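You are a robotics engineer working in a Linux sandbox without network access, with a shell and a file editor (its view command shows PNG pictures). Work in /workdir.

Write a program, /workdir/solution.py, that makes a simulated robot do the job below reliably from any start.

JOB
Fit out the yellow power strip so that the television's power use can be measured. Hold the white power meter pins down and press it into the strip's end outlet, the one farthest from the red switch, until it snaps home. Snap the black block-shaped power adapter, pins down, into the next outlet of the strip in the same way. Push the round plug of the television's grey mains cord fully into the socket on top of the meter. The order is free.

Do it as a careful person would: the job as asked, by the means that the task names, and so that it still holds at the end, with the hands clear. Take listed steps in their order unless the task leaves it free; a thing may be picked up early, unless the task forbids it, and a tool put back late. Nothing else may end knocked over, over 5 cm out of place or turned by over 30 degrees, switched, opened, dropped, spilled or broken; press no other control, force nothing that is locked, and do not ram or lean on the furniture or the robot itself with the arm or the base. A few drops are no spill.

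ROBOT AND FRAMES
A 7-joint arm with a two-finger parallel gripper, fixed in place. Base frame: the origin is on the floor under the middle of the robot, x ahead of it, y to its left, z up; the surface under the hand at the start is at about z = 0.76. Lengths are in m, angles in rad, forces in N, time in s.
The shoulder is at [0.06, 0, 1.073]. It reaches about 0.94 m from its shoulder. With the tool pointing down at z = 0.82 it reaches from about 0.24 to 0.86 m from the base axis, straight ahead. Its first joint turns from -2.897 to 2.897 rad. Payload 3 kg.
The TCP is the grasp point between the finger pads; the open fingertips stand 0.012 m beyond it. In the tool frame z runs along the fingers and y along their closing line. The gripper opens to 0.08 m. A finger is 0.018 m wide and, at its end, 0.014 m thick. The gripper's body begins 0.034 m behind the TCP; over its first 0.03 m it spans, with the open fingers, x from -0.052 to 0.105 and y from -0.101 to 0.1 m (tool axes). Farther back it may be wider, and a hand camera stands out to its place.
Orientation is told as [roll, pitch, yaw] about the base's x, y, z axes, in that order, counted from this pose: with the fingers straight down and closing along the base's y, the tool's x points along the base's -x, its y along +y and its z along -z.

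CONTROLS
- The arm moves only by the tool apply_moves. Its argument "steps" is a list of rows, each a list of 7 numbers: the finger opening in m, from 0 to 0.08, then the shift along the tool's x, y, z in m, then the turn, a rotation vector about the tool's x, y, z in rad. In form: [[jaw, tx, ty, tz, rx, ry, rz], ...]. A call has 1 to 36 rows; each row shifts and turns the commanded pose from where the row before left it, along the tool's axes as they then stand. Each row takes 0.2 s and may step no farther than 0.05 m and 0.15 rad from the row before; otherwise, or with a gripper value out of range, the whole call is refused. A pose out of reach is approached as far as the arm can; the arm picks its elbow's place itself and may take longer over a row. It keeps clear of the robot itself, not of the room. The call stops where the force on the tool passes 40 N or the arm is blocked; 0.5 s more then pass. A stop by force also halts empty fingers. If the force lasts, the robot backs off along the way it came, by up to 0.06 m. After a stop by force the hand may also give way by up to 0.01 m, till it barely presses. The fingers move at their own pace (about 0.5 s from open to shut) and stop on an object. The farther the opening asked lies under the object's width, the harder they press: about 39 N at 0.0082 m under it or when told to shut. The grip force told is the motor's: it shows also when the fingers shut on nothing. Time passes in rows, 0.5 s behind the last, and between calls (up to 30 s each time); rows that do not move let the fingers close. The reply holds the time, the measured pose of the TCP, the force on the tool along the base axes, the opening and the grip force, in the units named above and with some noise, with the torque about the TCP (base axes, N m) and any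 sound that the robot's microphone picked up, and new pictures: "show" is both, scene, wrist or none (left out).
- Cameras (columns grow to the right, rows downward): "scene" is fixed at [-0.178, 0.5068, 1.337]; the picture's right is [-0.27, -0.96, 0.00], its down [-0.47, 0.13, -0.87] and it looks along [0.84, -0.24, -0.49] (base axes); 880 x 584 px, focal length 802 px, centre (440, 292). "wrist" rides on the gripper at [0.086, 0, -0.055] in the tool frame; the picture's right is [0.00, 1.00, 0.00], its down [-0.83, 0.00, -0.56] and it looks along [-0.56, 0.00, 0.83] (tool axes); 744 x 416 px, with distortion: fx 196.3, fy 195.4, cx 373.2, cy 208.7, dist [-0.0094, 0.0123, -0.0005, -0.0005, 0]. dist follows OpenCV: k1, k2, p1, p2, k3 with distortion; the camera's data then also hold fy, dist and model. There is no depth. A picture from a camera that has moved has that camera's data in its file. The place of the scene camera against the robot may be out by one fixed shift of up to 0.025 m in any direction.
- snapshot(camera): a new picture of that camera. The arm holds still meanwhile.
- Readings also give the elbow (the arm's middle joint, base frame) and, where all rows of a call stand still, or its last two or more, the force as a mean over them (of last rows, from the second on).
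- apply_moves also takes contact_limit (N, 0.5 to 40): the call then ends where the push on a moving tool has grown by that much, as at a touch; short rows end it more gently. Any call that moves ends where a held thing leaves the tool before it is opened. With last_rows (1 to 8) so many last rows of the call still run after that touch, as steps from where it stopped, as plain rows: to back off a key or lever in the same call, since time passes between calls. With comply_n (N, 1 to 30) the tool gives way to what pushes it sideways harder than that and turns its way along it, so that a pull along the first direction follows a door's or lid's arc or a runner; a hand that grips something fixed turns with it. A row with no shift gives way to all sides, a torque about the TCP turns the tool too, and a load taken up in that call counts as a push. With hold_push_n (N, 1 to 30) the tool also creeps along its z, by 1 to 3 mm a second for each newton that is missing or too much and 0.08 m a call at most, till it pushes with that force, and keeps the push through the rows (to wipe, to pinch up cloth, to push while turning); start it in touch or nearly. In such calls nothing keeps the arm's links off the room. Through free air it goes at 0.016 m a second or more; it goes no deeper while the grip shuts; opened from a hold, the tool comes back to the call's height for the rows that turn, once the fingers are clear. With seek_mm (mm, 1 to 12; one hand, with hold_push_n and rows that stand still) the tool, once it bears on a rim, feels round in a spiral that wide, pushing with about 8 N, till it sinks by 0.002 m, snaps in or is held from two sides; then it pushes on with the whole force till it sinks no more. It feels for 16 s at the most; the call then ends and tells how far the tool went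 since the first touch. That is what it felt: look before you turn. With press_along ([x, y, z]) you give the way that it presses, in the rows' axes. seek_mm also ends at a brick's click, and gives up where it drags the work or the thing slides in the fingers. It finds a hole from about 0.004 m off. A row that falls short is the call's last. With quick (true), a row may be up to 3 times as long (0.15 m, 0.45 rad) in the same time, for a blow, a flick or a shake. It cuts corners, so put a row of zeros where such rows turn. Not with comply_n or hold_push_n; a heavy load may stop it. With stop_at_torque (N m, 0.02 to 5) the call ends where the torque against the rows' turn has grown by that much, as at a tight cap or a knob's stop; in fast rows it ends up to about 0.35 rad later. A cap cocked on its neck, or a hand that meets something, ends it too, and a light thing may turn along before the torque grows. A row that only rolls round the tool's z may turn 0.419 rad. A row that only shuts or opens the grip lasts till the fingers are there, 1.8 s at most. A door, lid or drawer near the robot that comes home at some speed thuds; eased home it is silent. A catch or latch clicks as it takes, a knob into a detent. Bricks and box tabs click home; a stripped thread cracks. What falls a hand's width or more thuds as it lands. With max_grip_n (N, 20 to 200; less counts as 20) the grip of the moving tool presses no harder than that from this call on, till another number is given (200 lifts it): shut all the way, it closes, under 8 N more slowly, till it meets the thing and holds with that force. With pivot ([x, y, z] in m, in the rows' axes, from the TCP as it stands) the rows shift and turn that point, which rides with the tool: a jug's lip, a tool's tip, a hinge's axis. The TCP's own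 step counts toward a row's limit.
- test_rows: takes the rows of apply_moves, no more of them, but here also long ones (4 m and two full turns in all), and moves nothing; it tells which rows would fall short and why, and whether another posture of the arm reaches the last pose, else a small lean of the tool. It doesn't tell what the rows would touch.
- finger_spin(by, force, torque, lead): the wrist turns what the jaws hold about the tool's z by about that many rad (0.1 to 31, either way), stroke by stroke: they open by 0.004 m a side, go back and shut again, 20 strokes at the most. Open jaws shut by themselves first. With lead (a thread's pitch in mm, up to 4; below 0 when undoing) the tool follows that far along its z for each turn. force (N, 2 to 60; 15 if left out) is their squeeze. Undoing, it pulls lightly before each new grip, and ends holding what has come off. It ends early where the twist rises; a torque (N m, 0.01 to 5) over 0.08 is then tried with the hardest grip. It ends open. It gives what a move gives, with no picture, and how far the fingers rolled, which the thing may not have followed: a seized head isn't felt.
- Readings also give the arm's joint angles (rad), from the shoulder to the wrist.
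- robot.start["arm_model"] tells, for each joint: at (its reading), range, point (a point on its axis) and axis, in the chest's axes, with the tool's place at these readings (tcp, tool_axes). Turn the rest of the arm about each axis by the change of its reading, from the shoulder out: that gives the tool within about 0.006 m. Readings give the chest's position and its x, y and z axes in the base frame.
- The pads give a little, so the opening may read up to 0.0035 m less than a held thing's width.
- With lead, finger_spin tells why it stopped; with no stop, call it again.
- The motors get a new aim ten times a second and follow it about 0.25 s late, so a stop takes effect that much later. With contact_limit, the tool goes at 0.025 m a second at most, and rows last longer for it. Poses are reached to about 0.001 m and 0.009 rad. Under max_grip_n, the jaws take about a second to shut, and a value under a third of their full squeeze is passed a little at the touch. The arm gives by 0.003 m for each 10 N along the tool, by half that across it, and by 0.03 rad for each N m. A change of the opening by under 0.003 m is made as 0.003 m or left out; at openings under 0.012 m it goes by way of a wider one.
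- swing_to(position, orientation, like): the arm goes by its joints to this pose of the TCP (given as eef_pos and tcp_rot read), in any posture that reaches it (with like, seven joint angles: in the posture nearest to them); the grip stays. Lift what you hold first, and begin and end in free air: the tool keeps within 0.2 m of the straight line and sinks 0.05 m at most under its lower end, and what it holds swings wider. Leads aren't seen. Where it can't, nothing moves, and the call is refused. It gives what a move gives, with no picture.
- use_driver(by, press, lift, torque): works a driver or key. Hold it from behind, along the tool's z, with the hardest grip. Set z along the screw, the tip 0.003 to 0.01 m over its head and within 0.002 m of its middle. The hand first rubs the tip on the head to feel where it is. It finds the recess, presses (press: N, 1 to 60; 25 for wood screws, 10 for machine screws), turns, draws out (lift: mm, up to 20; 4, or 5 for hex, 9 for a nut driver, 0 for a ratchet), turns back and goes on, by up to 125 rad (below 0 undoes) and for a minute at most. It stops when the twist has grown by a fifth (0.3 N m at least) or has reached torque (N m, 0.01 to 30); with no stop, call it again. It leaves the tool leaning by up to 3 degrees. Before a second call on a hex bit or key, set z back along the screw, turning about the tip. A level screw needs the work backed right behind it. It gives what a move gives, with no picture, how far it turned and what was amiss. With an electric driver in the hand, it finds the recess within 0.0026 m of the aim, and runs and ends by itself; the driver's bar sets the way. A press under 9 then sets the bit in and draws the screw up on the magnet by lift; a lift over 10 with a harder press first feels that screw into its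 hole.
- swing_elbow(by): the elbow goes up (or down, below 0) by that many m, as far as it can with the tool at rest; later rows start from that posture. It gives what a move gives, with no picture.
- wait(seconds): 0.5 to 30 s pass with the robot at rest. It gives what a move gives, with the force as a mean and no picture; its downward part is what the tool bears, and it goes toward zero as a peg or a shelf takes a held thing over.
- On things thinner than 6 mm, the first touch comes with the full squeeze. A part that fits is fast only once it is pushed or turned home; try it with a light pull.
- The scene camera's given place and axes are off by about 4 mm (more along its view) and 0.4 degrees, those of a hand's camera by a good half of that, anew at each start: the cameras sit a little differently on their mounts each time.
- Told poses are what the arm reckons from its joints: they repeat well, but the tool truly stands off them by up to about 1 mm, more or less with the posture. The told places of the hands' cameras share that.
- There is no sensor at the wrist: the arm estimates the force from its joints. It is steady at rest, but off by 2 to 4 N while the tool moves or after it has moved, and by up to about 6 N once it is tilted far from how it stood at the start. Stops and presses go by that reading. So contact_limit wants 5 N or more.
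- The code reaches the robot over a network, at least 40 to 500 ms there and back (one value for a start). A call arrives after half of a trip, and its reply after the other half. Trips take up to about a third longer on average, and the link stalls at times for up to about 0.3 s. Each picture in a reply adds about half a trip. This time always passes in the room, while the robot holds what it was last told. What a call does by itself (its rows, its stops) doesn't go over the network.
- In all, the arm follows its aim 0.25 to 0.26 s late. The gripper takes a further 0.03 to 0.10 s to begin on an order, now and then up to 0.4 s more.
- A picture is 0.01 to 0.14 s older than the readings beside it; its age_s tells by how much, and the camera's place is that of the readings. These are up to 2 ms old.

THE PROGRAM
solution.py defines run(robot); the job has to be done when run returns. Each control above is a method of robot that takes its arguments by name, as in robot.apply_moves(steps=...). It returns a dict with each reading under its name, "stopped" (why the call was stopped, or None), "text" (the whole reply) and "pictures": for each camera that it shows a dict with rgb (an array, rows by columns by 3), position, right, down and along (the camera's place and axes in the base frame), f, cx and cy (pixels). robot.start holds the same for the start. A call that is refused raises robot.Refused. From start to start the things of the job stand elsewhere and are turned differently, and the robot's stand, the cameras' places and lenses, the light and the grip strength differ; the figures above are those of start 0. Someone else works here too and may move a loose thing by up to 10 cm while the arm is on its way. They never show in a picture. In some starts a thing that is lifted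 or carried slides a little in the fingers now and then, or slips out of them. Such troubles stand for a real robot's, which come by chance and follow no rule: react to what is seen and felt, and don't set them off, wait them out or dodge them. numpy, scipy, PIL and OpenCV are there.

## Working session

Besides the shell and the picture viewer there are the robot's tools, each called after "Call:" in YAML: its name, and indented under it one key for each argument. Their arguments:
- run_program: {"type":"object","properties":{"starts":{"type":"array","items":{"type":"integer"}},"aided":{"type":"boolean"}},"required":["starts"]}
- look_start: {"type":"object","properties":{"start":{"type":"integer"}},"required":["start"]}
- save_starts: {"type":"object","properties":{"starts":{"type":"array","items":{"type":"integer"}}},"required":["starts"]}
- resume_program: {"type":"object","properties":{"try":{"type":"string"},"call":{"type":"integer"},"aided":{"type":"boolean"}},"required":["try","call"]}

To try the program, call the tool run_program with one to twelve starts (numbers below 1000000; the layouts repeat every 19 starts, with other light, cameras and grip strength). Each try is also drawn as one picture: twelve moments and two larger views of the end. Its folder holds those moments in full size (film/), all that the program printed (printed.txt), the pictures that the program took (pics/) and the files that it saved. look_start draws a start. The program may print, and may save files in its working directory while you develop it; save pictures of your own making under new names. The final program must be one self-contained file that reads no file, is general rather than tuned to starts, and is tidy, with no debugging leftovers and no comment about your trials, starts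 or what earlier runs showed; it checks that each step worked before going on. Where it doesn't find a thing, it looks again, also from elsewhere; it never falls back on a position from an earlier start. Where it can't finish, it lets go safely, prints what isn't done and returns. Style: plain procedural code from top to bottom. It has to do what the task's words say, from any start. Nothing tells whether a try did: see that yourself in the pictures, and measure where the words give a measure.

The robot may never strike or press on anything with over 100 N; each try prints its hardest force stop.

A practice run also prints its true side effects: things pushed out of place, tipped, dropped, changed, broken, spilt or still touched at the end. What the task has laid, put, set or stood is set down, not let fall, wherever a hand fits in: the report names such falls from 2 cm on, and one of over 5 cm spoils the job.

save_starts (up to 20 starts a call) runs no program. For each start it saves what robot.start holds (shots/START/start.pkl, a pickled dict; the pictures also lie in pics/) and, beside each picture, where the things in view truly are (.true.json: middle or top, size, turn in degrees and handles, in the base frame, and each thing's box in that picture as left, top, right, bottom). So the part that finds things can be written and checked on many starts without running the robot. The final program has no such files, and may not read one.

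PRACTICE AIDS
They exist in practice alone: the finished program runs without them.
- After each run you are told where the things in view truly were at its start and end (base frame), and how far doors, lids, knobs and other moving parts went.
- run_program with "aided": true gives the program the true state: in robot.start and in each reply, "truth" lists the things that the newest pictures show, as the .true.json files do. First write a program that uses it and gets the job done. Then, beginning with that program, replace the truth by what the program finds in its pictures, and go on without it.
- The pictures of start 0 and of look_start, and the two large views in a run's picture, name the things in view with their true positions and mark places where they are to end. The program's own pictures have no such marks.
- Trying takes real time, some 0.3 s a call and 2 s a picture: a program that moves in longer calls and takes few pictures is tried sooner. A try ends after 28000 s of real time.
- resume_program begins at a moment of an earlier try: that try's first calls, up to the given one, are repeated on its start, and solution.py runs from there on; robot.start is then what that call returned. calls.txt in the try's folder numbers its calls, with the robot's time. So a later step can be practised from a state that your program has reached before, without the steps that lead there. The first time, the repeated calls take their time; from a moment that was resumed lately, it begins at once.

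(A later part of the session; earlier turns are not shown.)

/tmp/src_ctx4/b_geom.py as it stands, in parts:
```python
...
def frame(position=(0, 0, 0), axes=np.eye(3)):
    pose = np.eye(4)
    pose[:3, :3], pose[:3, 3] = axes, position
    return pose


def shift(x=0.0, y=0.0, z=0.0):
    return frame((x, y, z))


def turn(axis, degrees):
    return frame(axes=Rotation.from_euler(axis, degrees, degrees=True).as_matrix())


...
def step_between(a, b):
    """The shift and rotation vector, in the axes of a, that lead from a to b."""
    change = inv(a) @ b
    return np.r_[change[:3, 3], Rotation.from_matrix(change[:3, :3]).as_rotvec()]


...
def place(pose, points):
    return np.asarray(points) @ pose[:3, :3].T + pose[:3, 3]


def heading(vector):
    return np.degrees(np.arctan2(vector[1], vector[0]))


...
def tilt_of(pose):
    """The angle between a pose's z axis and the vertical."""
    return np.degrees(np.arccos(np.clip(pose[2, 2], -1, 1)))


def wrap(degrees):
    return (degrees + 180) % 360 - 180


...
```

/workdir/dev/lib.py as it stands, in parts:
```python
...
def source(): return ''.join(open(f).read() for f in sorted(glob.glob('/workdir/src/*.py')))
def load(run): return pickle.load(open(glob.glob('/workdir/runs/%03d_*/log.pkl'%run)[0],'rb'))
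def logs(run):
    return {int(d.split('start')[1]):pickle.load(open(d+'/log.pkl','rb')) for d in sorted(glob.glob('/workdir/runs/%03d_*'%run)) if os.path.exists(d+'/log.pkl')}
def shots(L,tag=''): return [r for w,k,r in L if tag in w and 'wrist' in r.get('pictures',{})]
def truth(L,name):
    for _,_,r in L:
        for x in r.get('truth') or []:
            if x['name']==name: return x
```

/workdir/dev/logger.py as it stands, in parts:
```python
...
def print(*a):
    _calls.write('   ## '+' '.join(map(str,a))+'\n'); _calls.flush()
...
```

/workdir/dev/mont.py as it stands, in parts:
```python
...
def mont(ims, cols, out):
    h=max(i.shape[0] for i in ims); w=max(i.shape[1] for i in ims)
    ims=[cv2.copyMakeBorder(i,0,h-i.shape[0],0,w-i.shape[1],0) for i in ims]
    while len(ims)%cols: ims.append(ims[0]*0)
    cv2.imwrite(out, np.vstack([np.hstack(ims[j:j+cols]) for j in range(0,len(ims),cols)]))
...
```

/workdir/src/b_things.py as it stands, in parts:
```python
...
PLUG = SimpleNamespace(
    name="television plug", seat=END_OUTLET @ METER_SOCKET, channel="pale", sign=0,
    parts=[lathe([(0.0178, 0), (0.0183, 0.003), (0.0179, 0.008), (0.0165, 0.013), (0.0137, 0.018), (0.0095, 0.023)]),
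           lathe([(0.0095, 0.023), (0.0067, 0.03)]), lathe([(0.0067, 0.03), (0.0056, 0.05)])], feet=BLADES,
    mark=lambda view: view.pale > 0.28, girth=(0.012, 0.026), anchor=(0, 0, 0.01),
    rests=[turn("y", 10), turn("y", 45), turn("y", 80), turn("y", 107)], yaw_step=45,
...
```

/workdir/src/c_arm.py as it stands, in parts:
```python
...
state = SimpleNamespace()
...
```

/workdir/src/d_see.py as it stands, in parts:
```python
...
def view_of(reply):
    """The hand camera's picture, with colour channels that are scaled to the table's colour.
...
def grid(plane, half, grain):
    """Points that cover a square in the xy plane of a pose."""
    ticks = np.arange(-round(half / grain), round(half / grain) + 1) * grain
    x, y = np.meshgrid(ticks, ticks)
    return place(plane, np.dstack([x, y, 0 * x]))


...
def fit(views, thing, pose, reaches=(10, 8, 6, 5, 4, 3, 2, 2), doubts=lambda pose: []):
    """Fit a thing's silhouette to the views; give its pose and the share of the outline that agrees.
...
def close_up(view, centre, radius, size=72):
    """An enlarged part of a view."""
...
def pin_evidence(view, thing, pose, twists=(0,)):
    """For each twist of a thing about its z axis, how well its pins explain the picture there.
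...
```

```bash
cd /workdir; cat src/f_plug.py src/g_insert.py src/h_main.py; cat dev/d8.py dev/lib.py dev/logger.py dev/t28.py
```

```text
# ---------------------------------------------------------------- the plug's twist

def side_viewpoints(pose, count=5):
    """Tool poses on different sides of the plug, as low as there is room, from which its pins show large."""
    survey(None)
    skyline, whole = cv2.dilate(state.skyline, np.ones((5, 5))), np.vstack([BODY, finger_points(OPEN)])
    pins, view, options = place(pose, (0, 0, -PIN_LENGTH / 2)), state.views[-1], []
    for side, distance, lean, aside in product(range(0, 360, 15), (0.09, 0.12, 0.16, 0.2), (25, 45), (-60, -40, 0, 40, 60)):
        tool = tool_at((0, 0, 0), side + 180 + aside, lean)
        tool = frame(pins + place(turn("z", side), (distance, 0, 0.35 * distance)) - place(tool, CAMERA)) @ tool
        tool = shift(z=max(depths(place(tool, whole), skyline).max() + 0.012, 0)) @ tool
        camera, seen = place(tool, CAMERA), place(view.tool @ inv(tool), lattice(pins - 0.02, pins + 0.02, 0.05))
        if sample(view.clear, project(view, seen)[None]).all() and not collides(np.linspace(camera, pins), PLUG):
            eye, depth = place(inv(pose), camera), place(inv(view.told), seen)[:, 2].mean()
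            options.append((min(1 - 0.8 * eye[2] / norm(eye[:2]), 1) * norm(eye[:2]) / norm(eye) / depth, side, tool))
    chosen = []
    for shown, side, tool in sorted(options, key=lambda option: -option[0]):
        if shown > 1.5 and len(chosen) < count and all(abs(wrap(side - other)) > 35 for other, _ in chosen) and can_reach(tool):
            print("side view", round(shown, 1), side, round(tilt_of(tool @ DOWN)), round(wrap(lean_and_yaw(tool)[1] - side - 180)), np.round(place(tool, CAMERA) - pins, 2))
            chosen.append((side, tool))
    return [tool for _, tool in sorted(chosen, key=lambda entry: wrap(lean_and_yaw(entry[1])[1] - heading(pins) - 45))]


def look_low(tool):
    travel(over(tool, 0.07))
    if not move(tool, contact_limit=8):
        raise Trouble("the hand met something on its way down")
    view = look()
    move(over(tool, 0.07), within=0.01)
    return view


def find_twist(pose):
    """The plug's pose, turned about its axis to where its pins are."""
    tops = list(state.views)[-3:]
    sides = [look_low(tool) for tool in side_viewpoints(pose)]
    pose, share = fit(tops + sides, PLUG, pose, (4, 3, 2, 2))
    twists = np.arange(-180, 180, 2)
    evidence = sum((pin_evidence(view, PLUG, pose, twists) for view in tops + sides), np.zeros(len(twists)))
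    best = twists[evidence.argmax()]
    print("twist", round(share, 2), round(evidence.max(), 2), round(evidence[abs(wrap(twists - best)) > 20].max(), 2), "yaw", round(heading((pose @ turn("z", best))[:3, 0])))
    if share < 0.4 or evidence.max() < 1.1 * evidence[abs(wrap(twists - best)) > 20].max():
        raise Trouble("the plug's pins cannot be made out")
    note(PLUG, pose @ turn("z", best))
    return pose @ turn("z", best)


def upright(tool):
    """The tool pose without its lean."""
    return tool_at(tool[:3, 3], lean_and_yaw(tool)[1])


def straighten(socket):
    """If the hand leans too much to reach the socket, stand the plug on its pins and swing the hand upright over it."""
    load = state.load
    spot = free_spot(place(load.taken, PLUG.anchor), 0.04)
    for _ in range(4):
        way = grip(inv(load.held), load.way.width)
        if suits_socket(PLUG, socket, way):
            return
        stands = [resting(PLUG, spot, turn("z", yaw)) for yaw in range(0, 360, 15)]
        stands = [stand for stand in stands if can_reach(stand @ way.tool) and can_reach(upright(stand @ way.tool))]
        if not stands:
            break
        set_down(min(stands, key=lambda stand: grip_cost(PLUG, stand, way) + wrist_turn(hand(), stand @ way.tool)))
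        bear(20)
        stand = hand() @ load.held
        print("stand", state.reply["force"], round(tilt_of(stand), 1))
        move(upright(hand()), twist=0.05, within=0.01)
        load.held = inv(hand()) @ stand
        carry(shift(z=0.02) @ stand)
        measure_held(look())
    raise Trouble("the plug cannot be straightened in the fingers")


# ---------------------------------------------------------------- plugging in

def height_over(socket):
    """How far the held thing's face stands over the socket's plate."""
    return (inv(socket) @ hand() @ state.load.held)[2, 3]


def lower(distance, limit):
    """Go along the pins until the push has grown by the limit."""
    count = int(distance / 0.002) + 1
    send([np.r_[downward() * distance / count, 0, 0, 0]] * count, contact_limit=limit)


def press_home(socket):
    """Push on a thing whose pins are in the slots, until it snaps or the push is as hard as it may be."""
    state.sounds = ""
    for limit in (32, 35, 38):
        lower(max(height_over(socket), 0) + 0.016, limit)
        rest(2)
        print("press", limit, state.sounds, round(height_over(socket) * 1000, 1), state.reply["force"])
        bear(0)
        if "snap" in state.sounds:
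            return
        check_held()


def feel_in(socket):
    """Lower the held thing onto the socket and feel for the slots; tell whether the pins went in."""
    carry(socket @ shift(z=PIN_LENGTH + 0.004), within=0.0006)
    lower(0.011, 6)
    entered = max(height_over(socket), PIN_LENGTH) - 0.004
    print("touch", round(height_over(socket) * 1000, 1))
    if height_over(socket) > entered:
        rest(3, hold_push_n=12, seek_mm=4, press_along=downward().tolist())
        print("seek", np.round(step_between(socket, hand() @ state.load.held) * [1e3, 1e3, 1e3, 57.3, 57.3, 57.3], 1), str(state.reply["stopped"])[17:60])
    check_held()
    return height_over(socket) < entered


def approach(socket):
    """Carry the held thing to just over the socket; give the socket's pose as it is seen on the way."""
    thing, goal = state.load.thing, socket @ shift(z=PIN_LENGTH + 0.012)
    if thing is PLUG:
        goal = frame(stand_off(socket @ inv(state.load.held))) @ goal
    views = transport(goal)
    outlets = [inv(thing.seat) @ outlet for outlet in (SOCKETS[3:] if thing is PLUG else SOCKETS[:3])]
    for back, view in enumerate(views[:-5:-1]):
        seen = measure_sockets([view], socket, outlets)
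        if seen is not None:
            print("socket", back, np.round(step_between(socket, seen) * [1e3, 1e3, 1e3, 57.3, 57.3, 57.3], 1))
            return seen
    print("socket unseen")
    if thing is PLUG:
        check_unmoved(METER, socket @ inv(METER_SOCKET), views[-1])
    return socket


def insert(socket):
    """Carry the held thing to the socket and get its pins into the slots; give the socket's pose."""
    load, socket = state.load, approach(socket)
    note(STRIP, socket @ inv(load.thing.seat))
    for twist in (0, 7, -14, 21, -28, 35, -42) if load.thing is PLUG else (0, 0, 0):
        if not measure_held(look()):
            raise Trouble(f"the {load.thing.name} cannot be made out in the fingers")
        load.held = load.held @ turn("z", twist)
        carry(socket @ shift(z=PIN_LENGTH + 0.01))
        if feel_in(socket):
            return socket
        bear(0)
        carry(shift(z=0.012) @ hand() @ load.held)
    raise Trouble(f"the pins of the {load.thing.name} do not find the slots")


# ---------------------------------------------------------------- the job

def put_back():
    """After a mishap, set down whatever is still in the fingers and lift the hand clear."""
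    load = state.load
    if load is not None and state.reply["opening"] > 0.004:
        try:
            bear(0)
            if gap(hand() @ load.held, load.taken)[0] > 0.008:
                set_down(load.taken)
        except Trouble as trouble:
            print(f"While putting it back: {trouble}.")
        if state.reply["opening"] > 0.004:
            move(shift(z=-0.12) @ hand(), stride=0.005, contact_limit=5)
            let_go()
    state.load = None
    if load is not None:
        set_jaw(load.way.opening)
    move(over(hand(), 0.07), stride=0.02, within=0.01)


def depth_in(socket, pose):
    """How far a thing's face stands over a socket that its pins are in; infinite if they are not."""
    offset = step_between(socket, pose)
    print("depth", np.round(offset * [1e3, 1e3, 1e3, 57.3, 57.3, 57.3], 1))
    entered = norm(offset[:2]) < 0.005 and offset[2] < PIN_LENGTH - 0.004 and tilt_of(pose) < 12
    return offset[2] if entered else np.inf


def choose_grip(thing, pose, socket):
    """The best grip that suits both where the thing lies and its socket, or None."""
    options = []
    for way, cost in islice(usable_grips(thing, pose, pressing_grips(thing)), 40):
        cost += wrist_turn(pose @ way.tool, socket @ way.tool) / 3
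        if suits_socket(thing, socket, way):
            options.append((cost, way))
        elif thing is PLUG and suits_socket(thing, socket, grip(upright(way.tool), way.width)):
            options.append((cost + 300, way))
    return min(options, key=lambda option: option[0])[1] if options else None


def is_seated(thing, tolerance):
    """Look whether a thing sits in its socket with no more than this gap."""
    socket = state.places[STRIP.name] @ thing.seat
    pose, share = fit(look_round(place(socket, thing.anchor)), thing, socket)
    print("seated", thing.name, round(share, 2))
    return share > 0.5 and depth_in(socket, pose) < tolerance


def advance(thing):
    """Take a thing from wherever it is a step on toward its socket; tell whether it is home."""
    state.views.clear()
    state.jaw, state.headroom = OPEN, 0.25 if METER in state.home else 0.2
    socket = find(STRIP) @ thing.seat
    pose = find(thing)
    depth = depth_in(socket, pose)
    if depth < 0.002:
        return True
    survey(thing)
    if thing is PLUG and np.isfinite(depth):
        pose = socket @ shift(z=depth)
    elif thing is PLUG and any(usable_grips(PLUG, pose, pressing_grips(PLUG))):
        pose = find_twist(pose)
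        survey(PLUG)
    way = choose_grip(thing, pose, socket)
    tried, state.remedy = state.remedy, None
    crowded = way and thing is not PLUG and np.isinf(depth) and hand_crowding(pose @ way.tool, way.opening, thing) > 8
    if way is None or crowded and tried is not turn_over:
        leans = thing is METER and abs(pose[2, 1]) > 0.4 and pose[2, 2] > (0.3 if tried is tip_up else -0.3)
        state.remedy = tip_up if leans and tip_up(pose) else turn_over
        if state.remedy is turn_over:
            turn_over(thing, pose, socket)
        return False
    take(thing, pose, way)
    if np.isinf(depth):
        if thing is PLUG:
            straighten(socket)
        socket = insert(socket)
    press_home(socket)
    let_go()
    return is_seated(thing, 0.0035 if "snap" in state.sounds else 0.002)


def plug_in(thing):
    """Get one thing home, starting afresh after each mishap."""
    for _ in range(5):
        try:
            if advance(thing):
                state.home.append(thing)
                note(STRIP, state.places[STRIP.name])
                return
        except (Trouble, state.robot.Refused) as trouble:
            print(f"Starting afresh: {trouble}.")
            put_back()


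def run(robot):
    begin(robot)
    for _ in range(3):
        for thing in THINGS:
            if thing not in state.home and (thing is not PLUG or METER in state.home):
                plug_in(thing)
    for thing in THINGS:
        print(f"The {thing.name} is {'' if thing in state.home else 'NOT '}plugged in.")

def run(robot):
    begin(robot); find(STRIP); state.headroom=0.25; pose=find(PLUG)
    for tool in side_viewpoints(pose,8): look_low(tool)
    _pickle.dump((pose,state.mount,state.table),open('plug.pkl','wb'))
import sys, pickle, glob, os, time
sys.path.insert(0,'/workdir/dev')
from mont import mont
import numpy as np
np.set_printoptions(precision=4, suppress=True, linewidth=170)
def source(): return ''.join(open(f).read() for f in sorted(glob.glob('/workdir/src/*.py')))
def load(run): return pickle.load(open(glob.glob('/workdir/runs/%03d_*/log.pkl'%run)[0],'rb'))
def logs(run):
    return {int(d.split('start')[1]):pickle.load(open(d+'/log.pkl','rb')) for d in sorted(glob.glob('/workdir/runs/%03d_*'%run)) if os.path.exists(d+'/log.pkl')}
def shots(L,tag=''): return [r for w,k,r in L if tag in w and 'wrist' in r.get('pictures',{})]
def truth(L,name):
    for _,_,r in L:
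        for x in r.get('truth') or []:
            if x['name']==name: return x

# ---- development harness
import pickle as _pickle, time as _time, traceback as _tb
class _Log:
    def __init__(s, robot):
        s.r=robot; s.start=robot.start; s.Refused=robot.Refused; s.log=[('start',{},robot.start)]
    def __getattr__(s,name):
        f=getattr(s.r,name)
        def call(**kw):
            if len(s.log)>globals().get('_CAP',620): raise SystemError('dev cap')
            r=f(**kw); who='<'.join(x.name for x in _tb.extract_stack()[-2:-8:-1] if x.name not in('send','rest','run','_run','<module>','<lambda>'))
            s.log.append((who,kw,r))
            if 'eef_pos' in r:
                opts={k:v for k,v in kw.items() if k not in('steps','position','orientation','like','press_along')}
                _calls.write('%d %s %s n%d | t%.0f p%s r%s F%s op%s q%s %s %s\n'%(len(s.log)-1,who,opts,len(kw.get('steps',[])),r['time_s'],r['eef_pos'],np.round(np.degrees(r['tcp_rot']),1),r['force'],r['opening'],np.round(r['joint angles'],2),r['stopped'] or '',r.get('heard','')))
                _calls.flush()
            return r
        return call
def _truth(name):
    for _,_,r in state.robot.log[::-1]:
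        for x in r.get('truth') or []:
            if x['name']==name: return x
import builtins as _b
def print(*a):
    _calls.write('   ## '+' '.join(map(str,a))+'\n'); _calls.flush()
def _spy(name):
    f=globals()[name]
    def g(*a,**k):
        r=f(*a,**k); t=_truth('television plug'); l=state.load
        if t and (name=='find_twist' or l and l.thing is PLUG):
            p=r if name=='find_twist' else hand()@l.held
            print('  truth plug: dyaw %.0f tilt %s/%.0f d'%(wrap(heading(p[:3,0])-t['yaw']),t.get('tilt'),tilt_of(p)),np.round((place(p,[0,0,.017])-t['centre'])*1e3))
        return r
    globals()[name]=g
_spy('find_twist'); _spy('measure_held')
_mh=measure_held
def measure_held(view):
    w,k,r=state.robot.log[-1]; l=state.load
    state.robot.log[-1]=('held '+w,dict(k,before=l.held.copy(),mount=state.mount.copy(),thing=l.thing.name,width=l.way.width),r)
    return _mh(view)
_run=run
def run(robot):
    global _calls
    np.set_printoptions(precision=4,suppress=True,linewidth=170)
    _calls=open('moves.txt','w'); L=_Log(robot)
    try: _run(L)
    except Exception:
        print(_tb.format_exc()); _b.print('CRASH',_tb.format_exc()[-300:])
    finally: _pickle.dump(L.log,open('log.pkl','wb'))
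_is=inspect_strip
def inspect_strip(pose):
    p=_is(pose); old=state.places.get(STRIP.name)
    if p is None or old is None or gap(p,old)[0]>0.003: print('STRIP',p is not None and (np.round(p[:2,3],3),round(heading(p[:3,0]),1)))
    return p
from t21 import *
import sys
def snap(run,s,hook,upto):
    f='/tmp/snap_%d_%d_%s_%d.pkl'%(run,s,hook,upto)
    if not os.path.exists(f):
        G,a,F=replay(run,s,hook,upto); d=dict(G['state'].__dict__); d.pop('robot'); d['home']=[t.name for t in d['home']]; d['load']=None
        for v in d['views'] if run<26 else []:
            bare=(v.pale<0.3*v.bright)&(v.bright>0.4); r,g,b=cv2.split(cv2.GaussianBlur(v.rgb,(0,0),.7)); bare&=b>.6*g
            v.room=v.clear*np.float32(np.where(bare,.13,(v.yellow>.35)*.095))
        pickle.dump((d,[x.name if hasattr(x,'parts') else x for x in a]),open(f,'wb'))
    d,a=pickle.load(open(f,'rb')); H={}; exec(source(),H); N={t.name:t for t in H['THINGS']}
    for v in d['views'] if run<26 else []: v.room=cv2.erode(v.room,np.ones((3,3)))
    d['home']=[N[n] for n in d['home']]; H['state'].__dict__.update(d)
    return H,[N[x] if isinstance(x,str) else x for x in a]
def addviews(H,run,s,upto):
    L=pickle.load(open('/workdir/runs/%03d_start%d/log.pkl'%(run,s),'rb')); R=[r for w,k,r in L if 'is_seated' in w and r.get('pictures')]
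    for r in {10:[],75:R[:3],130:R[3:6]}[upto]: H['state'].views.append(H['view_of'](r))
def mapim(H,half=0.22):
    n=int(half/.005); c=len(H['state'].skyline)//2; top=H['state'].skyline[c-n:c+n,c-n:c+n]
    return cv2.resize(cv2.applyColorMap(np.uint8(top/0.13*255)[::-1],cv2.COLORMAP_JET),None,fx=3,fy=3,interpolation=0)
if __name__=='__main__':
  ims=[]
  for upto in (10,75,130):
    for s in (10,16,9,13,4):
        H,(thing,pose,socket)=snap(25,s,'choose_grip',upto if (s,upto)!=(16,130) else 290); globals().update(H)
        addviews(H,25,s,upto)
        t=time.time(); survey(thing); ims.append(mapim(H))
        way=choose_grip(thing,pose,socket)
        goal=socket@shift(z=.028)
        if way is None or thing is METER and hand_crowding(pose@way.tool,way.opening,thing)>8:
            box=[]; H['take']=lambda t,p,w:box.extend([p,w]); H['set_down']=box.append; H['let_go']=lambda:0; H['travel']=lambda t:1/0
            try: turn_over(thing,pose,socket)
            except (ZeroDivisionError,Trouble) as e: print(e)
            if not box: continue
            pose,way,goal=box; goal=shift(z=.01)@goal
        tool=pose@way.tool
        print(s,thing.name,'theta',round(tilt_of(way.tool@DOWN)),'cost',way.cost,'fingers',crowding(place(tool,finger_points(way.opening)),thing),'body',crowding(place(tool,BODY),thing))
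        state.reply=dict(state.reply,eef_pos=tool[:3,3],tcp_rot=Rotation.from_matrix((tool@DOWN)[:3,:3]).as_euler('xyz')); state.reply['joint angles']=posture(tool)
        state.load=SimpleNamespace(thing=thing,held=inv(way.tool),way=way)
        stops,_=route(goal); print('    ',[int(1000*lowest(thing,p@state.load.held)) for p in stops],round(time.time()-t,1))
        for p in stops:
            q=(p[:2,3]-pose[:2,3])/.005*3; cv2.circle(ims[-1],(int(132+q[0]),int(132-q[1])),1,(255,255,255))
  mont(ims,5,'/workdir/v/a.png')
```

```bash
cd /workdir; ls runs | tail -12; cat > dev/t31.py <<'EOF'
from lib import *
exec(source())
ims=[]
DATA={}
for s,L in logs(27).items():
    pose,mount,table=pickle.load(open('/workdir/runs/027_start%d/plug.pkl'%s,'rb'))
    state.mount=mount; state.table=table
    tops=[view_of(r) for r in shots(L,'look_round')[-3:]]; sides=[view_of(r) for r in shots(L,'look_low')]
    t=truth(L,'television plug')
    pose2,share=fit(tops+sides,PLUG,pose,(4,3,2,2))
    tw=np.arange(-180,180,2)
    yaws=np.array([heading((pose2@turn('z',a))[:3,0]) for a in tw])
    ev=[pin_evidence(v,PLUG,pose2,tw) for v in tops+sides]
    tot=sum(ev); b=tot.argmax()
    print(s,'n',len(sides),'share %.2f'%share,'tilt',t.get('tilt'),round(tilt_of(pose2)),'err',round(wrap(yaws[b]-t['yaw'])),'max %.2f'%tot.max(),'second %.2f'%tot[abs(wrap(tw-tw[b]))>20].max(), 'd',np.round((place(pose2,[0,0,.017])-t['centre'])*1e3,1))
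    for v,e in zip(tops+sides,ev):
        eye=place(inv(pose2),(v.told@state.mount)[:3,3]); bb=e.argmax()
        print('    dist %.2f elev %d err %d max %.2f sec %.2f'%(norm(eye),np.degrees(np.arctan2(eye[2],norm(eye[:2]))),wrap(yaws[bb]-t['yaw']),e.max(),e[abs(wrap(tw-tw[bb]))>20].max()))
    row=[np.uint8(np.clip(close_up(v,place(pose2,(0,0,0)),0.04,150).rgb,0,255)) for v in sides]
    row+= [np.zeros((150,150,3),np.uint8)]*(8-len(row)); ims+=row
mont(ims,8,'/workdir/v/a.png')
EOF
cd dev; python3 t31.py; cat mont.py
```

```text
026_start10
026_start16
026_start6
026_start9
027_start10
027_start11
027_start12
027_start15
027_start16
027_start18
027_start3
027_start9
10 n 7 share 0.76 tilt 0 0 err -8 max 3.88 second 2.71 d [-0.8  0.3 -0.2]
    dist 0.21 elev 65 err -115 max 0.00 sec 0.00
    dist 0.21 elev 66 err -115 max 0.00 sec 0.00
    dist 0.21 elev 66 err -115 max 0.00 sec 0.00
    dist 0.15 elev 37 err -7 max 0.59 sec 0.51
    dist 0.24 elev 36 err 8 max 0.45 sec 0.42
    dist 0.22 elev 28 err -143 max 1.10 sec 0.95
    dist 0.25 elev 36 err 2 max 0.64 sec 0.40
    dist 0.13 elev 23 err -123 max 0.57 sec 0.47
    dist 0.13 elev 23 err 6 max 0.69 sec 0.49
    dist 0.21 elev 21 err -7 max 0.94 sec 0.70
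11 n 7 share 0.74 tilt 0 0 err 3 max 4.30 second 3.03 d [ 0.2  1.2 -0.3]
    dist 0.21 elev 65 err -119 max 0.00 sec 0.00
    dist 0.21 elev 65 err -119 max 0.00 sec 0.00
    dist 0.21 elev 64 err -119 max 0.00 sec 0.00
    dist 0.23 elev 30 err 0 max 0.15 sec 0.14
    dist 0.24 elev 36 err 44 max 0.48 sec 0.34
    dist 0.25 elev 34 err 100 max 0.36 sec 0.33
    dist 0.25 elev 35 err -1 max 0.73 sec 0.69
    dist 0.24 elev 36 err 0 max 0.95 sec 0.58
    dist 0.23 elev 27 err 10 max 1.00 sec 0.85
    dist 0.21 elev 20 err -137 max 1.56 sec 1.45
12 n 7 share 0.69 tilt 1 2 err 8 max 2.58 second 2.08 d [-0.4  0.  -0.5]
    dist 0.21 elev 66 err 44 max 0.00 sec 0.00
    dist 0.21 elev 64 err 44 max 0.00 sec 0.00
    dist 0.21 elev 67 err 44 max 0.00 sec 0.00
    dist 0.23 elev 29 err -1 max 0.49 sec 0.45
    dist 0.25 elev 37 err 108 max 0.25 sec 0.24
    dist 0.25 elev 35 err -7 max 0.53 sec 0.46
    dist 0.21 elev 17 err 20 max 0.57 sec 0.56
    dist 0.25 elev 35 err -7 max 0.33 sec 0.28
    dist 0.21 elev 21 err 114 max 0.65 sec 0.56
    dist 0.13 elev 27 err 8 max 0.65 sec 0.39
15 n 7 share 0.78 tilt 0 1 err 0 max 3.48 second 2.20 d [-1.8 -0.3  0.3]
    dist 0.21 elev 66 err 171 max 0.00 sec 0.00
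    dist 0.21 elev 64 err 171 max 0.00 sec 0.00
    dist 0.21 elev 66 err 171 max 0.00 sec 0.00
    dist 0.24 elev 32 err 3 max 0.73 sec 0.63
    dist 0.25 elev 35 err -2 max 0.49 sec 0.36
    dist 0.25 elev 35 err 17 max 0.64 sec 0.62
    dist 0.25 elev 36 err 167 max 0.43 sec 0.34
    dist 0.17 elev 17 err -8 max 0.61 sec 0.44
    dist 0.17 elev 20 err 0 max 1.05 sec 0.53
    dist 0.14 elev 30 err -122 max 0.48 sec 0.43
16 n 6 share 0.67 tilt 0 0 err 4 max 3.16 second 1.71 d [ 0.7  1.1 -0.1]
    dist 0.21 elev 65 err 159 max 0.00 sec 0.00
    dist 0.21 elev 65 err 159 max 0.00 sec 0.00
    dist 0.21 elev 65 err 159 max 0.00 sec 0.00
    dist 0.18 elev 20 err 5 max 0.86 sec 0.44
    dist 0.22 elev 24 err -18 max 0.32 sec 0.27
    dist 0.13 elev 25 err 73 max 0.06 sec 0.05
    dist 0.15 elev 32 err 165 max 0.79 sec 0.76
    dist 0.13 elev 15 err -2 max 0.90 sec 0.63
    dist 0.13 elev 22 err 113 max 0.52 sec 0.51
18 n 7 share 0.70 tilt 0 0 err 0 max 4.77 second 2.79 d [-0.3 -1.  -0.5]
    dist 0.21 elev 65 err 92 max 0.00 sec 0.00
    dist 0.21 elev 65 err 92 max 0.00 sec 0.00
    dist 0.21 elev 66 err 92 max 0.00 sec 0.00
    dist 0.23 elev 29 err -131 max 0.51 sec 0.44
    dist 0.12 elev 41 err 6 max 0.90 sec 0.64
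    dist 0.25 elev 36 err 0 max 0.61 sec 0.42
    dist 0.10 elev 16 err -1 max 1.19 sec 0.97
    dist 0.10 elev 17 err -99 max 0.63 sec 0.61
    dist 0.17 elev 18 err -9 max 1.05 sec 0.83
    dist 0.17 elev 21 err -141 max 0.83 sec 0.73
3 n 4 share 0.71 tilt 0 0 err 2 max 2.82 second 2.16 d [0.5 0.6 0.7]
    dist 0.21 elev 66 err 113 max 0.00 sec 0.00
    dist 0.21 elev 66 err 113 max 0.00 sec 0.00
    dist 0.21 elev 65 err 113 max 0.00 sec 0.00
    dist 0.21 elev 18 err -162 max 1.11 sec 0.98
    dist 0.23 elev 31 err -116 max 0.41 sec 0.36
    dist 0.18 elev 27 err 5 max 0.97 sec 0.81
    dist 0.18 elev 28 err 1 max 1.35 sec 0.99
9 n 5 share 0.69 tilt 0 0 err 5 max 2.12 second 1.53 d [-0.5 -0.2 -0.1]
    dist 0.21 elev 65 err 15 max 0.00 sec 0.00
    dist 0.21 elev 65 err 15 max 0.00 sec 0.00
    dist 0.21 elev 64 err 15 max 0.00 sec 0.00
    dist 0.13 elev 21 err 5 max 0.45 sec 0.44
    dist 0.13 elev 23 err -6 max 0.56 sec 0.49
    dist 0.17 elev 16 err -122 max 0.14 sec 0.14
    dist 0.21 elev 19 err 5 max 0.94 sec 0.91
    dist 0.14 elev 31 err -140 max 0.42 sec 0.36
import sys, cv2, numpy as np
def mont(ims, cols, out):
    h=max(i.shape[0] for i in ims); w=max(i.shape[1] for i in ims)
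    ims=[cv2.copyMakeBorder(i,0,h-i.shape[0],0,w-i.shape[1],0) for i in ims]
    while len(ims)%cols: ims.append(ims[0]*0)
    cv2.imwrite(out, np.vstack([np.hstack(ims[j:j+cols]) for j in range(0,len(ims),cols)]))
if __name__=='__main__':
    # out cols scale crop(x0,y0,x1,y1 or -) files
    out,cols,sc,crop=sys.argv[1:5]; ims=[]
    for f in sys.argv[5:]:
        im=cv2.imread(f)
        if crop!='-':
            x0,y0,x1,y1=map(int,crop.split(',')); im=im[y0:y1,x0:x1]
        im=cv2.resize(im,None,fx=float(sc),fy=float(sc),interpolation=cv2.INTER_CUBIC if float(sc)>1 else cv2.INTER_AREA)
        cv2.putText(im,f.split('/')[-1][:-4],(3,14),0,.5,(0,0,255),1); ims.append(im)
    mont(ims,int(cols),out)
```

View /workdir/v/a.png

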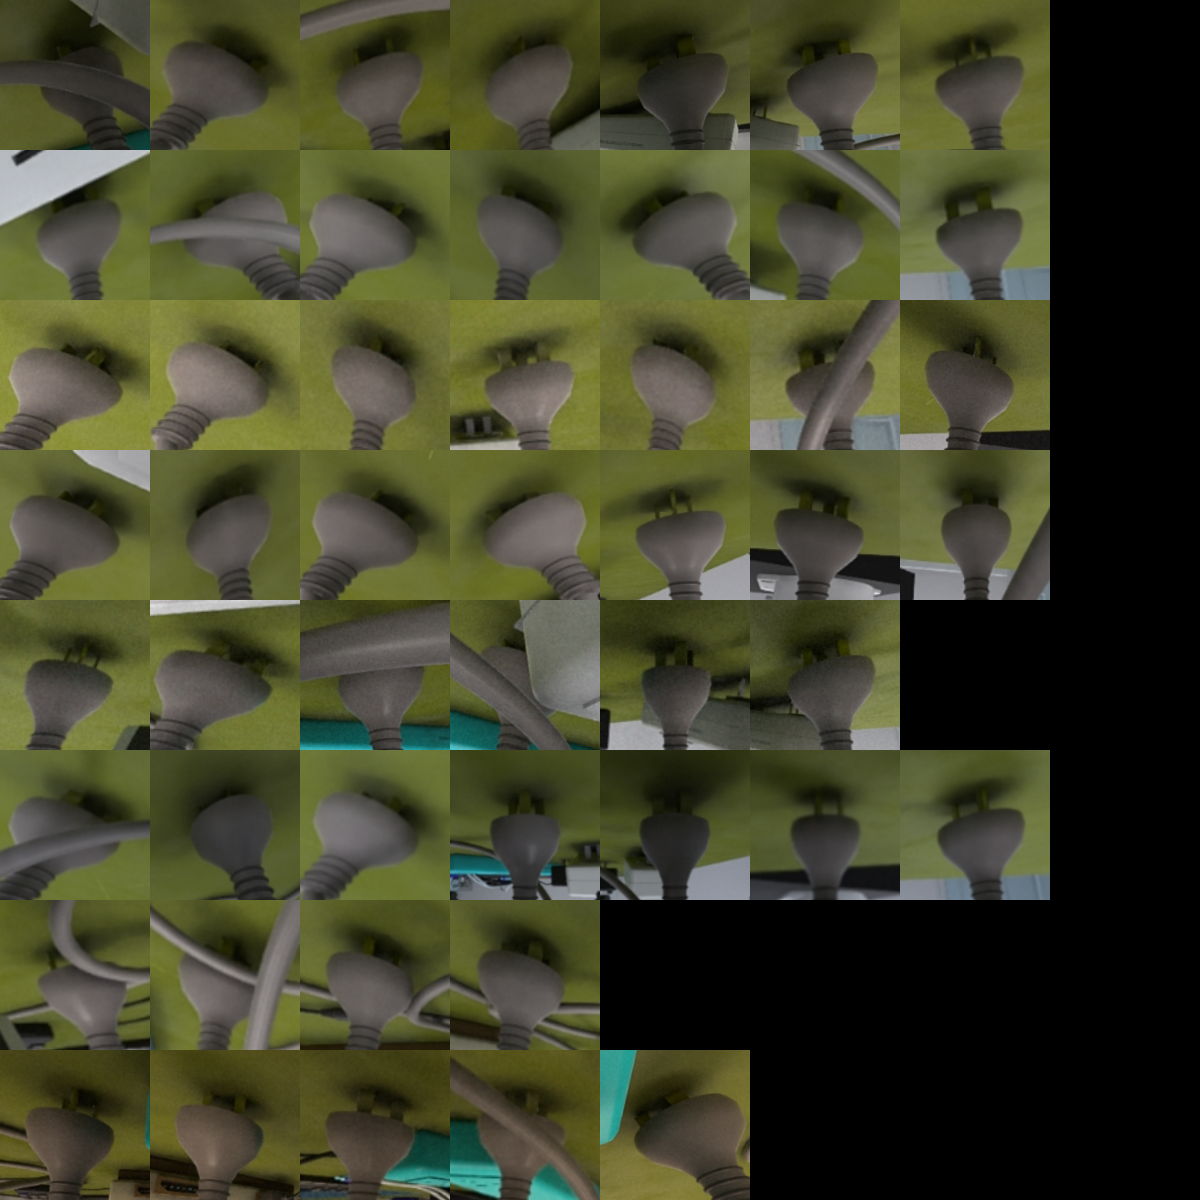

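```bash
cd /workdir/dev; cat > t32.py <<'EOF'
from lib import *
from itertools import combinations
exec(source())
f='/tmp/tw27.pkl'
if not os.path.exists(f):
    D={}
    for s,L in logs(27).items():
        pose,mount,table=pickle.load(open('/workdir/runs/027_start%d/plug.pkl'%s,'rb'))
        state.mount=mount; state.table=table
        tops=[view_of(r) for r in shots(L,'look_round')[-3:]]; sides=[view_of(r) for r in shots(L,'look_low')]
        D[s]=(pose,mount,table,tops,sides,truth(L,'television plug'))
    pickle.dump(D,open(f,'wb'))
D=pickle.load(open(f,'rb'))
tw=np.arange(-180,180,2)
def report(name,fn):
    out=[];sub=[]
    for s,(pose,mount,table,tops,sides,t) in D.items():
        state.mount=mount; state.table=table
        pose2,share=fit(tops+sides,PLUG,pose,(4,3,2,2))
        yaws=np.array([heading((pose2@turn('z',a))[:3,0]) for a in tw])
        ev=fn(sides,pose2)
        tot=sum(ev); b=tot.argmax()
        out.append('%3d/%.2f'%(round(wrap(yaws[b]-t['yaw'])),tot.max()/tot[abs(wrap(tw-tw[b]))>20].max()))
        for c in combinations(ev,3): sub.append(wrap(yaws[sum(c).argmax()]-t['yaw']))
    sub=abs(np.array(sub)); print(name.ljust(14),' '.join(out),'| 3-view: wrong %.2f  rms %.1f'%((sub>20).mean(),np.sqrt((sub[sub<=20]**2).mean())))
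if __name__=='__main__':
    report('base',lambda V,p:[pin_evidence(v,PLUG,p,tw) for v in V])
    def own(v,p,sig):
        q,sh=fit([v],PLUG,p,(3,2,2),lambda o:step_between(p,o)/[sig,sig,sig,.005,.005,.001]); return q,sh
    for sig in (0.0003,0.001):
        report('refit %g'%sig,lambda V,p:[pin_evidence(v,PLUG,own(v,p,sig)[0],tw) for v in V])
    report('weight',lambda V,p:[pin_evidence(v,PLUG,p,tw)*own(v,p,.001)[1] for v in V])
    report('dist',lambda V,p:[pin_evidence(v,PLUG,p,tw)/norm(v.told[:3,3]-p[:3,3]) for v in V])
    for dz in (-.001,-.0005,.0005,.001): report('dz %g'%dz,lambda V,p:[pin_evidence(v,PLUG,shift(z=dz)@p,tw) for v in V])
    report('stand',lambda V,p:[pin_evidence(v,PLUG,frame([*p[:2,3],state.table+.016])@turn('z',heading(p[:3,0])),tw) for v in V])
EOF
time python3 t32.py
```

```text
base            -8/1.43   3/1.42   8/1.24   0/1.59   4/1.85   0/1.71   2/1.30   5/1.39 | 3-view: wrong 0.07  rms 5.5
refit 0.0003     4/1.49   3/1.44  10/1.31   4/1.57  -2/1.78   0/1.60   2/1.33  -5/1.45 | 3-view: wrong 0.06  rms 5.8
refit 0.001      4/1.51   3/1.40  10/1.36   4/1.53  -2/1.64   0/1.55   2/1.33  -5/1.44 | 3-view: wrong 0.05  rms 5.9
weight          -8/1.40   1/1.41   8/1.24   0/1.59   4/1.95   0/1.75   2/1.32   5/1.40 | 3-view: wrong 0.06  rms 5.6
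dist             2/1.52   3/1.39   8/1.41   0/1.56   4/1.83   0/1.57   2/1.39  -5/1.35 | 3-view: wrong 0.08  rms 5.3
dz -0.001       -8/1.38   3/1.30  -2/1.11   0/1.45   2/1.49   2/1.51   2/1.02   5/1.33 | 3-view: wrong 0.24  rms 5.9
dz -0.0005      -8/1.42   3/1.41   8/1.15   0/1.58   0/1.72   0/1.66   2/1.21   5/1.35 | 3-view: wrong 0.12  rms 5.6
dz 0.0005       -6/1.49   3/1.46   6/1.30   0/1.57  -2/1.82   0/1.72   2/1.39  -3/1.45 | 3-view: wrong 0.06  rms 5.5
dz 0.001        -6/1.50   3/1.46   8/1.29   0/1.45  -2/1.71   0/1.62   4/1.48  -3/1.50 | 3-view: wrong 0.04  rms 6.0
stand           -6/1.51   3/1.44   8/1.32  -2/1.53  -2/1.89   0/1.73   2/1.35  -5/1.39 | 3-view: wrong 0.05  rms 5.3
real	1m9.383s
user	1m7.946s
sys	0m1.888s
```

```bash
cd /workdir/dev; cat > t33.py <<'EOF'
import t32
from t32 import *
from scipy.ndimage import gaussian_filter1d as gf
C={}
def base(V,p,dz=0):
    k=(id(V),dz)
    if k not in C: C[k]=[pin_evidence(v,PLUG,shift(z=dz)@p,tw) for v in V]
    return C[k]
for dz in (0,0.0005):
  for sg in (1,2,3,4,6):
    report('sm %g %g'%(sg,dz),lambda V,p:[gf(e,sg,mode='wrap') for e in base(V,p,dz)])
import matplotlib; matplotlib.use('Agg'); import matplotlib.pyplot as plt
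fig,ax=plt.subplots(2,4,figsize=(14,6))
for a,(s,(pose,mount,table,tops,sides,t)) in zip(ax.ravel(),D.items()):
    state.mount=mount; p=fit(tops+sides,PLUG,pose,(4,3,2,2))[0]
    yaws=wrap(np.array([heading((p@turn('z',x))[:3,0]) for x in tw])-t['yaw']); o=yaws.argsort()
    E=base(sides,p); a.plot(yaws[o],sum(E)[o],'k'); [a.plot(yaws[o],e[o],lw=.6) for e in E]; a.set_title(s); a.grid()
plt.tight_layout(); plt.savefig('/workdir/v/a.png',dpi=80)
EOF
time python3 t33.py
```

```text
sm 1 0          -6/1.47   3/1.41   8/1.21   2/1.60   2/1.90   2/1.72   2/1.32  -3/1.43 | 3-view: wrong 0.07  rms 5.2
sm 2 0           0/1.51   1/1.38   6/1.20   2/1.59   2/1.94   0/1.69   2/1.30  -1/1.49 | 3-view: wrong 0.05  rms 4.7
sm 3 0           0/1.52   1/1.34   2/1.23   2/1.55   2/1.92   0/1.64   2/1.27  -1/1.51 | 3-view: wrong 0.06  rms 4.0
sm 4 0           0/1.49   1/1.29   2/1.25   2/1.51   2/1.82  -2/1.58   4/1.24  -1/1.49 | 3-view: wrong 0.05  rms 3.7
sm 6 0           0/1.42   1/1.18   0/1.25   2/1.39   2/1.51  -2/1.46   4/1.18  -1/1.41 | 3-view: wrong 0.07  rms 3.9
sm 1 0.0005     -6/1.49   3/1.45   6/1.27   2/1.58   4/1.87   2/1.75   2/1.41  -1/1.49 | 3-view: wrong 0.06  rms 5.3
sm 2 0.0005     -2/1.54   3/1.42   6/1.25   2/1.57   2/1.92   0/1.71   2/1.39  -1/1.54 | 3-view: wrong 0.06  rms 4.6
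sm 3 0.0005      0/1.54   1/1.38   2/1.28   2/1.55   2/1.91   0/1.66   4/1.36  -1/1.55 | 3-view: wrong 0.06  rms 3.8
sm 4 0.0005      0/1.51   3/1.32   2/1.30   2/1.51   2/1.80   0/1.60   4/1.34  -1/1.51 | 3-view: wrong 0.05  rms 3.5
sm 6 0.0005      0/1.42   3/1.21   0/1.29   2/1.41   0/1.47  -2/1.47   4/1.21  -1/1.41 | 3-view: wrong 0.06  rms 3.4Traceback (most recent call last):
  File "/workdir/dev/t33.py", line 12, in <module>
    import matplotlib; matplotlib.use('Agg'); import matplotlib.pyplot as plt
    ^^^^^^^^^^^^^^^^^
ModuleNotFoundError: No module named 'matplotlib'

real	0m16.225s
user	0m16.053s
sys	0m0.344s
```

```bash
cd /workdir/runs; grep -A1 "## twist" 02[1-6]*/moves.txt | grep -v "^--" | sed 's/moves.txt.//; s/   ## //' | cut -c1-120 | paste - - | head -50; cat ../dev/q.sh ../dev/pr.sh
```

```text
021_start2/twist 0.62 2.85 2.08 yaw -57	021_start2/  truth plug: dyaw -6 tilt 0/1 d [ 1.  0. -0.]
021_start2/twist 0.74 4.26 2.35 yaw -33	021_start2/  truth plug: dyaw 0 tilt 0/1 d [ 0. -0. -0.]
021_start2/twist 0.69 4.03 2.4 yaw -25	021_start2/  truth plug: dyaw 7 tilt 1/1 d [1. 0. 0.]
021_start3/twist 0.65 2.31 1.59 yaw 113	021_start3/  truth plug: dyaw 4 tilt 0/0 d [1. 0. 1.]
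021_start4/twist 0.61 10.37 6.44 yaw -172	021_start4/  truth plug: dyaw -1 tilt 62/63 d [ 1. -0.  0.]
021_start4/twist 0.63 11.97 6.61 yaw -158	021_start4/  truth plug: dyaw 3 tilt 57/59 d [ 1.  1. -0.]
021_start5/twist 0.34 1.15 1.03 yaw -99	021_start5/Starting afresh: the plug's pins cannot be made out.
021_start5/twist 0.72 7.87 4.79 yaw -159	021_start5/  truth plug: dyaw 6 tilt 47/48 d [ 1. -0. -1.]
021_start5/twist 0.62 6.93 4.51 yaw -159	021_start5/  truth plug: dyaw -2 tilt 47/48 d [ -2. -11.  -0.]
021_start5/twist 0.68 5.64 3.71 yaw -152	021_start5/  truth plug: dyaw 5 tilt 47/48 d [ 1. -1. -1.]
021_start5/twist 0.68 7.1 4.2 yaw -151	021_start5/  truth plug: dyaw 6 tilt 47/48 d [ 1. -0. -1.]
021_start5/twist 0.69 6.02 4.21 yaw -146	021_start5/  truth plug: dyaw 11 tilt 47/48 d [ 1. -1. -1.]
021_start5/twist 0.69 6.43 4.34 yaw -151	021_start5/  truth plug: dyaw 6 tilt 47/48 d [ 1. -1. -1.]
021_start5/twist 0.69 6.75 4.08 yaw -153	021_start5/  truth plug: dyaw 4 tilt 47/48 d [ 1. -1. -1.]
025_start10/twist 0.49 6.0 5.89 yaw 123	025_start10/Starting afresh: the plug's pins cannot be made out.
025_start10/twist 0.7 6.49 5.59 yaw 109	025_start10/  truth plug: dyaw -1 tilt 107/107 d [-1.  1.  1.]
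025_start13/twist 0.67 11.68 6.27 yaw 167	025_start13/  truth plug: dyaw 2 tilt 56/57 d [-0.  1. -0.]
025_start16/twist 0.7 7.9 6.02 yaw 178	025_start16/  truth plug: dyaw 2 tilt 55/57 d [-0.  1.  0.]
025_start17/twist 0.67 8.28 5.93 yaw -88	025_start17/  truth plug: dyaw 3 tilt 42/43 d [-0. -0.  1.]
025_start4/twist 0.62 10.0 6.33 yaw -173	025_start4/  truth plug: dyaw -3 tilt 62/63 d [ 1. -0.  0.]
025_start9/twist 0.56 0.84 0.79 yaw 121	025_start9/Starting afresh: the plug's pins cannot be made out.
025_start9/twist 0.69 6.98 5.19 yaw -115	025_start9/  truth plug: dyaw 0 tilt 10/9 d [-0.  0. -1.]
026_start10/twist 0.89 0.56 0.44 yaw 90	026_start10/  truth plug: dyaw -118 tilt 0/1 d [-1.  0.  0.]
026_start10/twist 0.91 0.0 0.0 yaw -89	026_start10/  truth plug: dyaw 64 tilt 0/0 d [-1.  0. -0.]
026_start10/twist 0.33 0.17 0.13 yaw -86	026_start10/Starting afresh: the plug's pins cannot be made out.
026_start16/twist 0.83 0.72 0.49 yaw -155	026_start16/  truth plug: dyaw 5 tilt 0/1 d [1. 1. 0.]
026_start16/twist 0.9 0.0 0.0 yaw -49	026_start16/  truth plug: dyaw 111 tilt 0/1 d [-0.  1.  1.]
026_start16/twist 0.92 0.0 0.0 yaw 130	026_start16/  truth plug: dyaw -70 tilt 0/1 d [0. 0. 1.]
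026_start16/twist 0.84 0.0 0.0 yaw 85	026_start16/  truth plug: dyaw -137 tilt 0/1 d [0. 1. 0.]
026_start16/twist 0.83 0.0 0.0 yaw 84	026_start16/  truth plug: dyaw -138 tilt 0/1 d [0. 1. 1.]
026_start16/twist 0.77 6.42 4.69 yaw -116	026_start16/  truth plug: dyaw 7 tilt 55/56 d [ 1.  1. -0.]
026_start6/twist 0.7 11.05 7.01 yaw 64	026_start6/  truth plug: dyaw 1 tilt 65/66 d [-1. -0.  1.]
026_start9/twist 0.87 0.0 0.0 yaw -88	026_start9/  truth plug: dyaw 17 tilt 0/1 d [-0. -1.  1.]
#!/bin/bash
# the notable printed lines of a run
/workdir/dev/pr.sh $1 "${2:-*}" 'signs\|side view\|depth\|transport \[\|unmoved\|afresh: dropped\|held [01].[0-9]* .-\?[01]\.[0-9]* -\?[01]\.[0-9]* -\?[012]\.[0-9]* -\?[012]\.[0-9]* -\?[0123]\.\|is plugged\|seated .* 0.[789]\|press 32 snap\|touch \|socket . .-\?0\.[0-9]* -\?0\.\|it sank and\|take adapter yaw 45\|take power meter yaw 12[789]\|STRIP' | awk '/truth plug/{ if (p ~ /twist|stand/ || p ~ /^held/) print; p=""; next} {print; p=$0}' | cut -c1-150
#!/bin/bash
# printed lines of a run, compact
for d in /workdir/runs/$1_start${2:-*}; do echo "=== $(basename $d)"; grep -h '##\|left the tool\|stopped in.*passed' $d/moves.txt | sed 's/   ## //; s/  */ /g; s/\[ /[/g; s/^\([0-9]* [a-z_<]*\).*\(stopped.\{40\}\).*/\1 \2/' | grep -v "${3:-^$}" | cut -c1-200; done
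```

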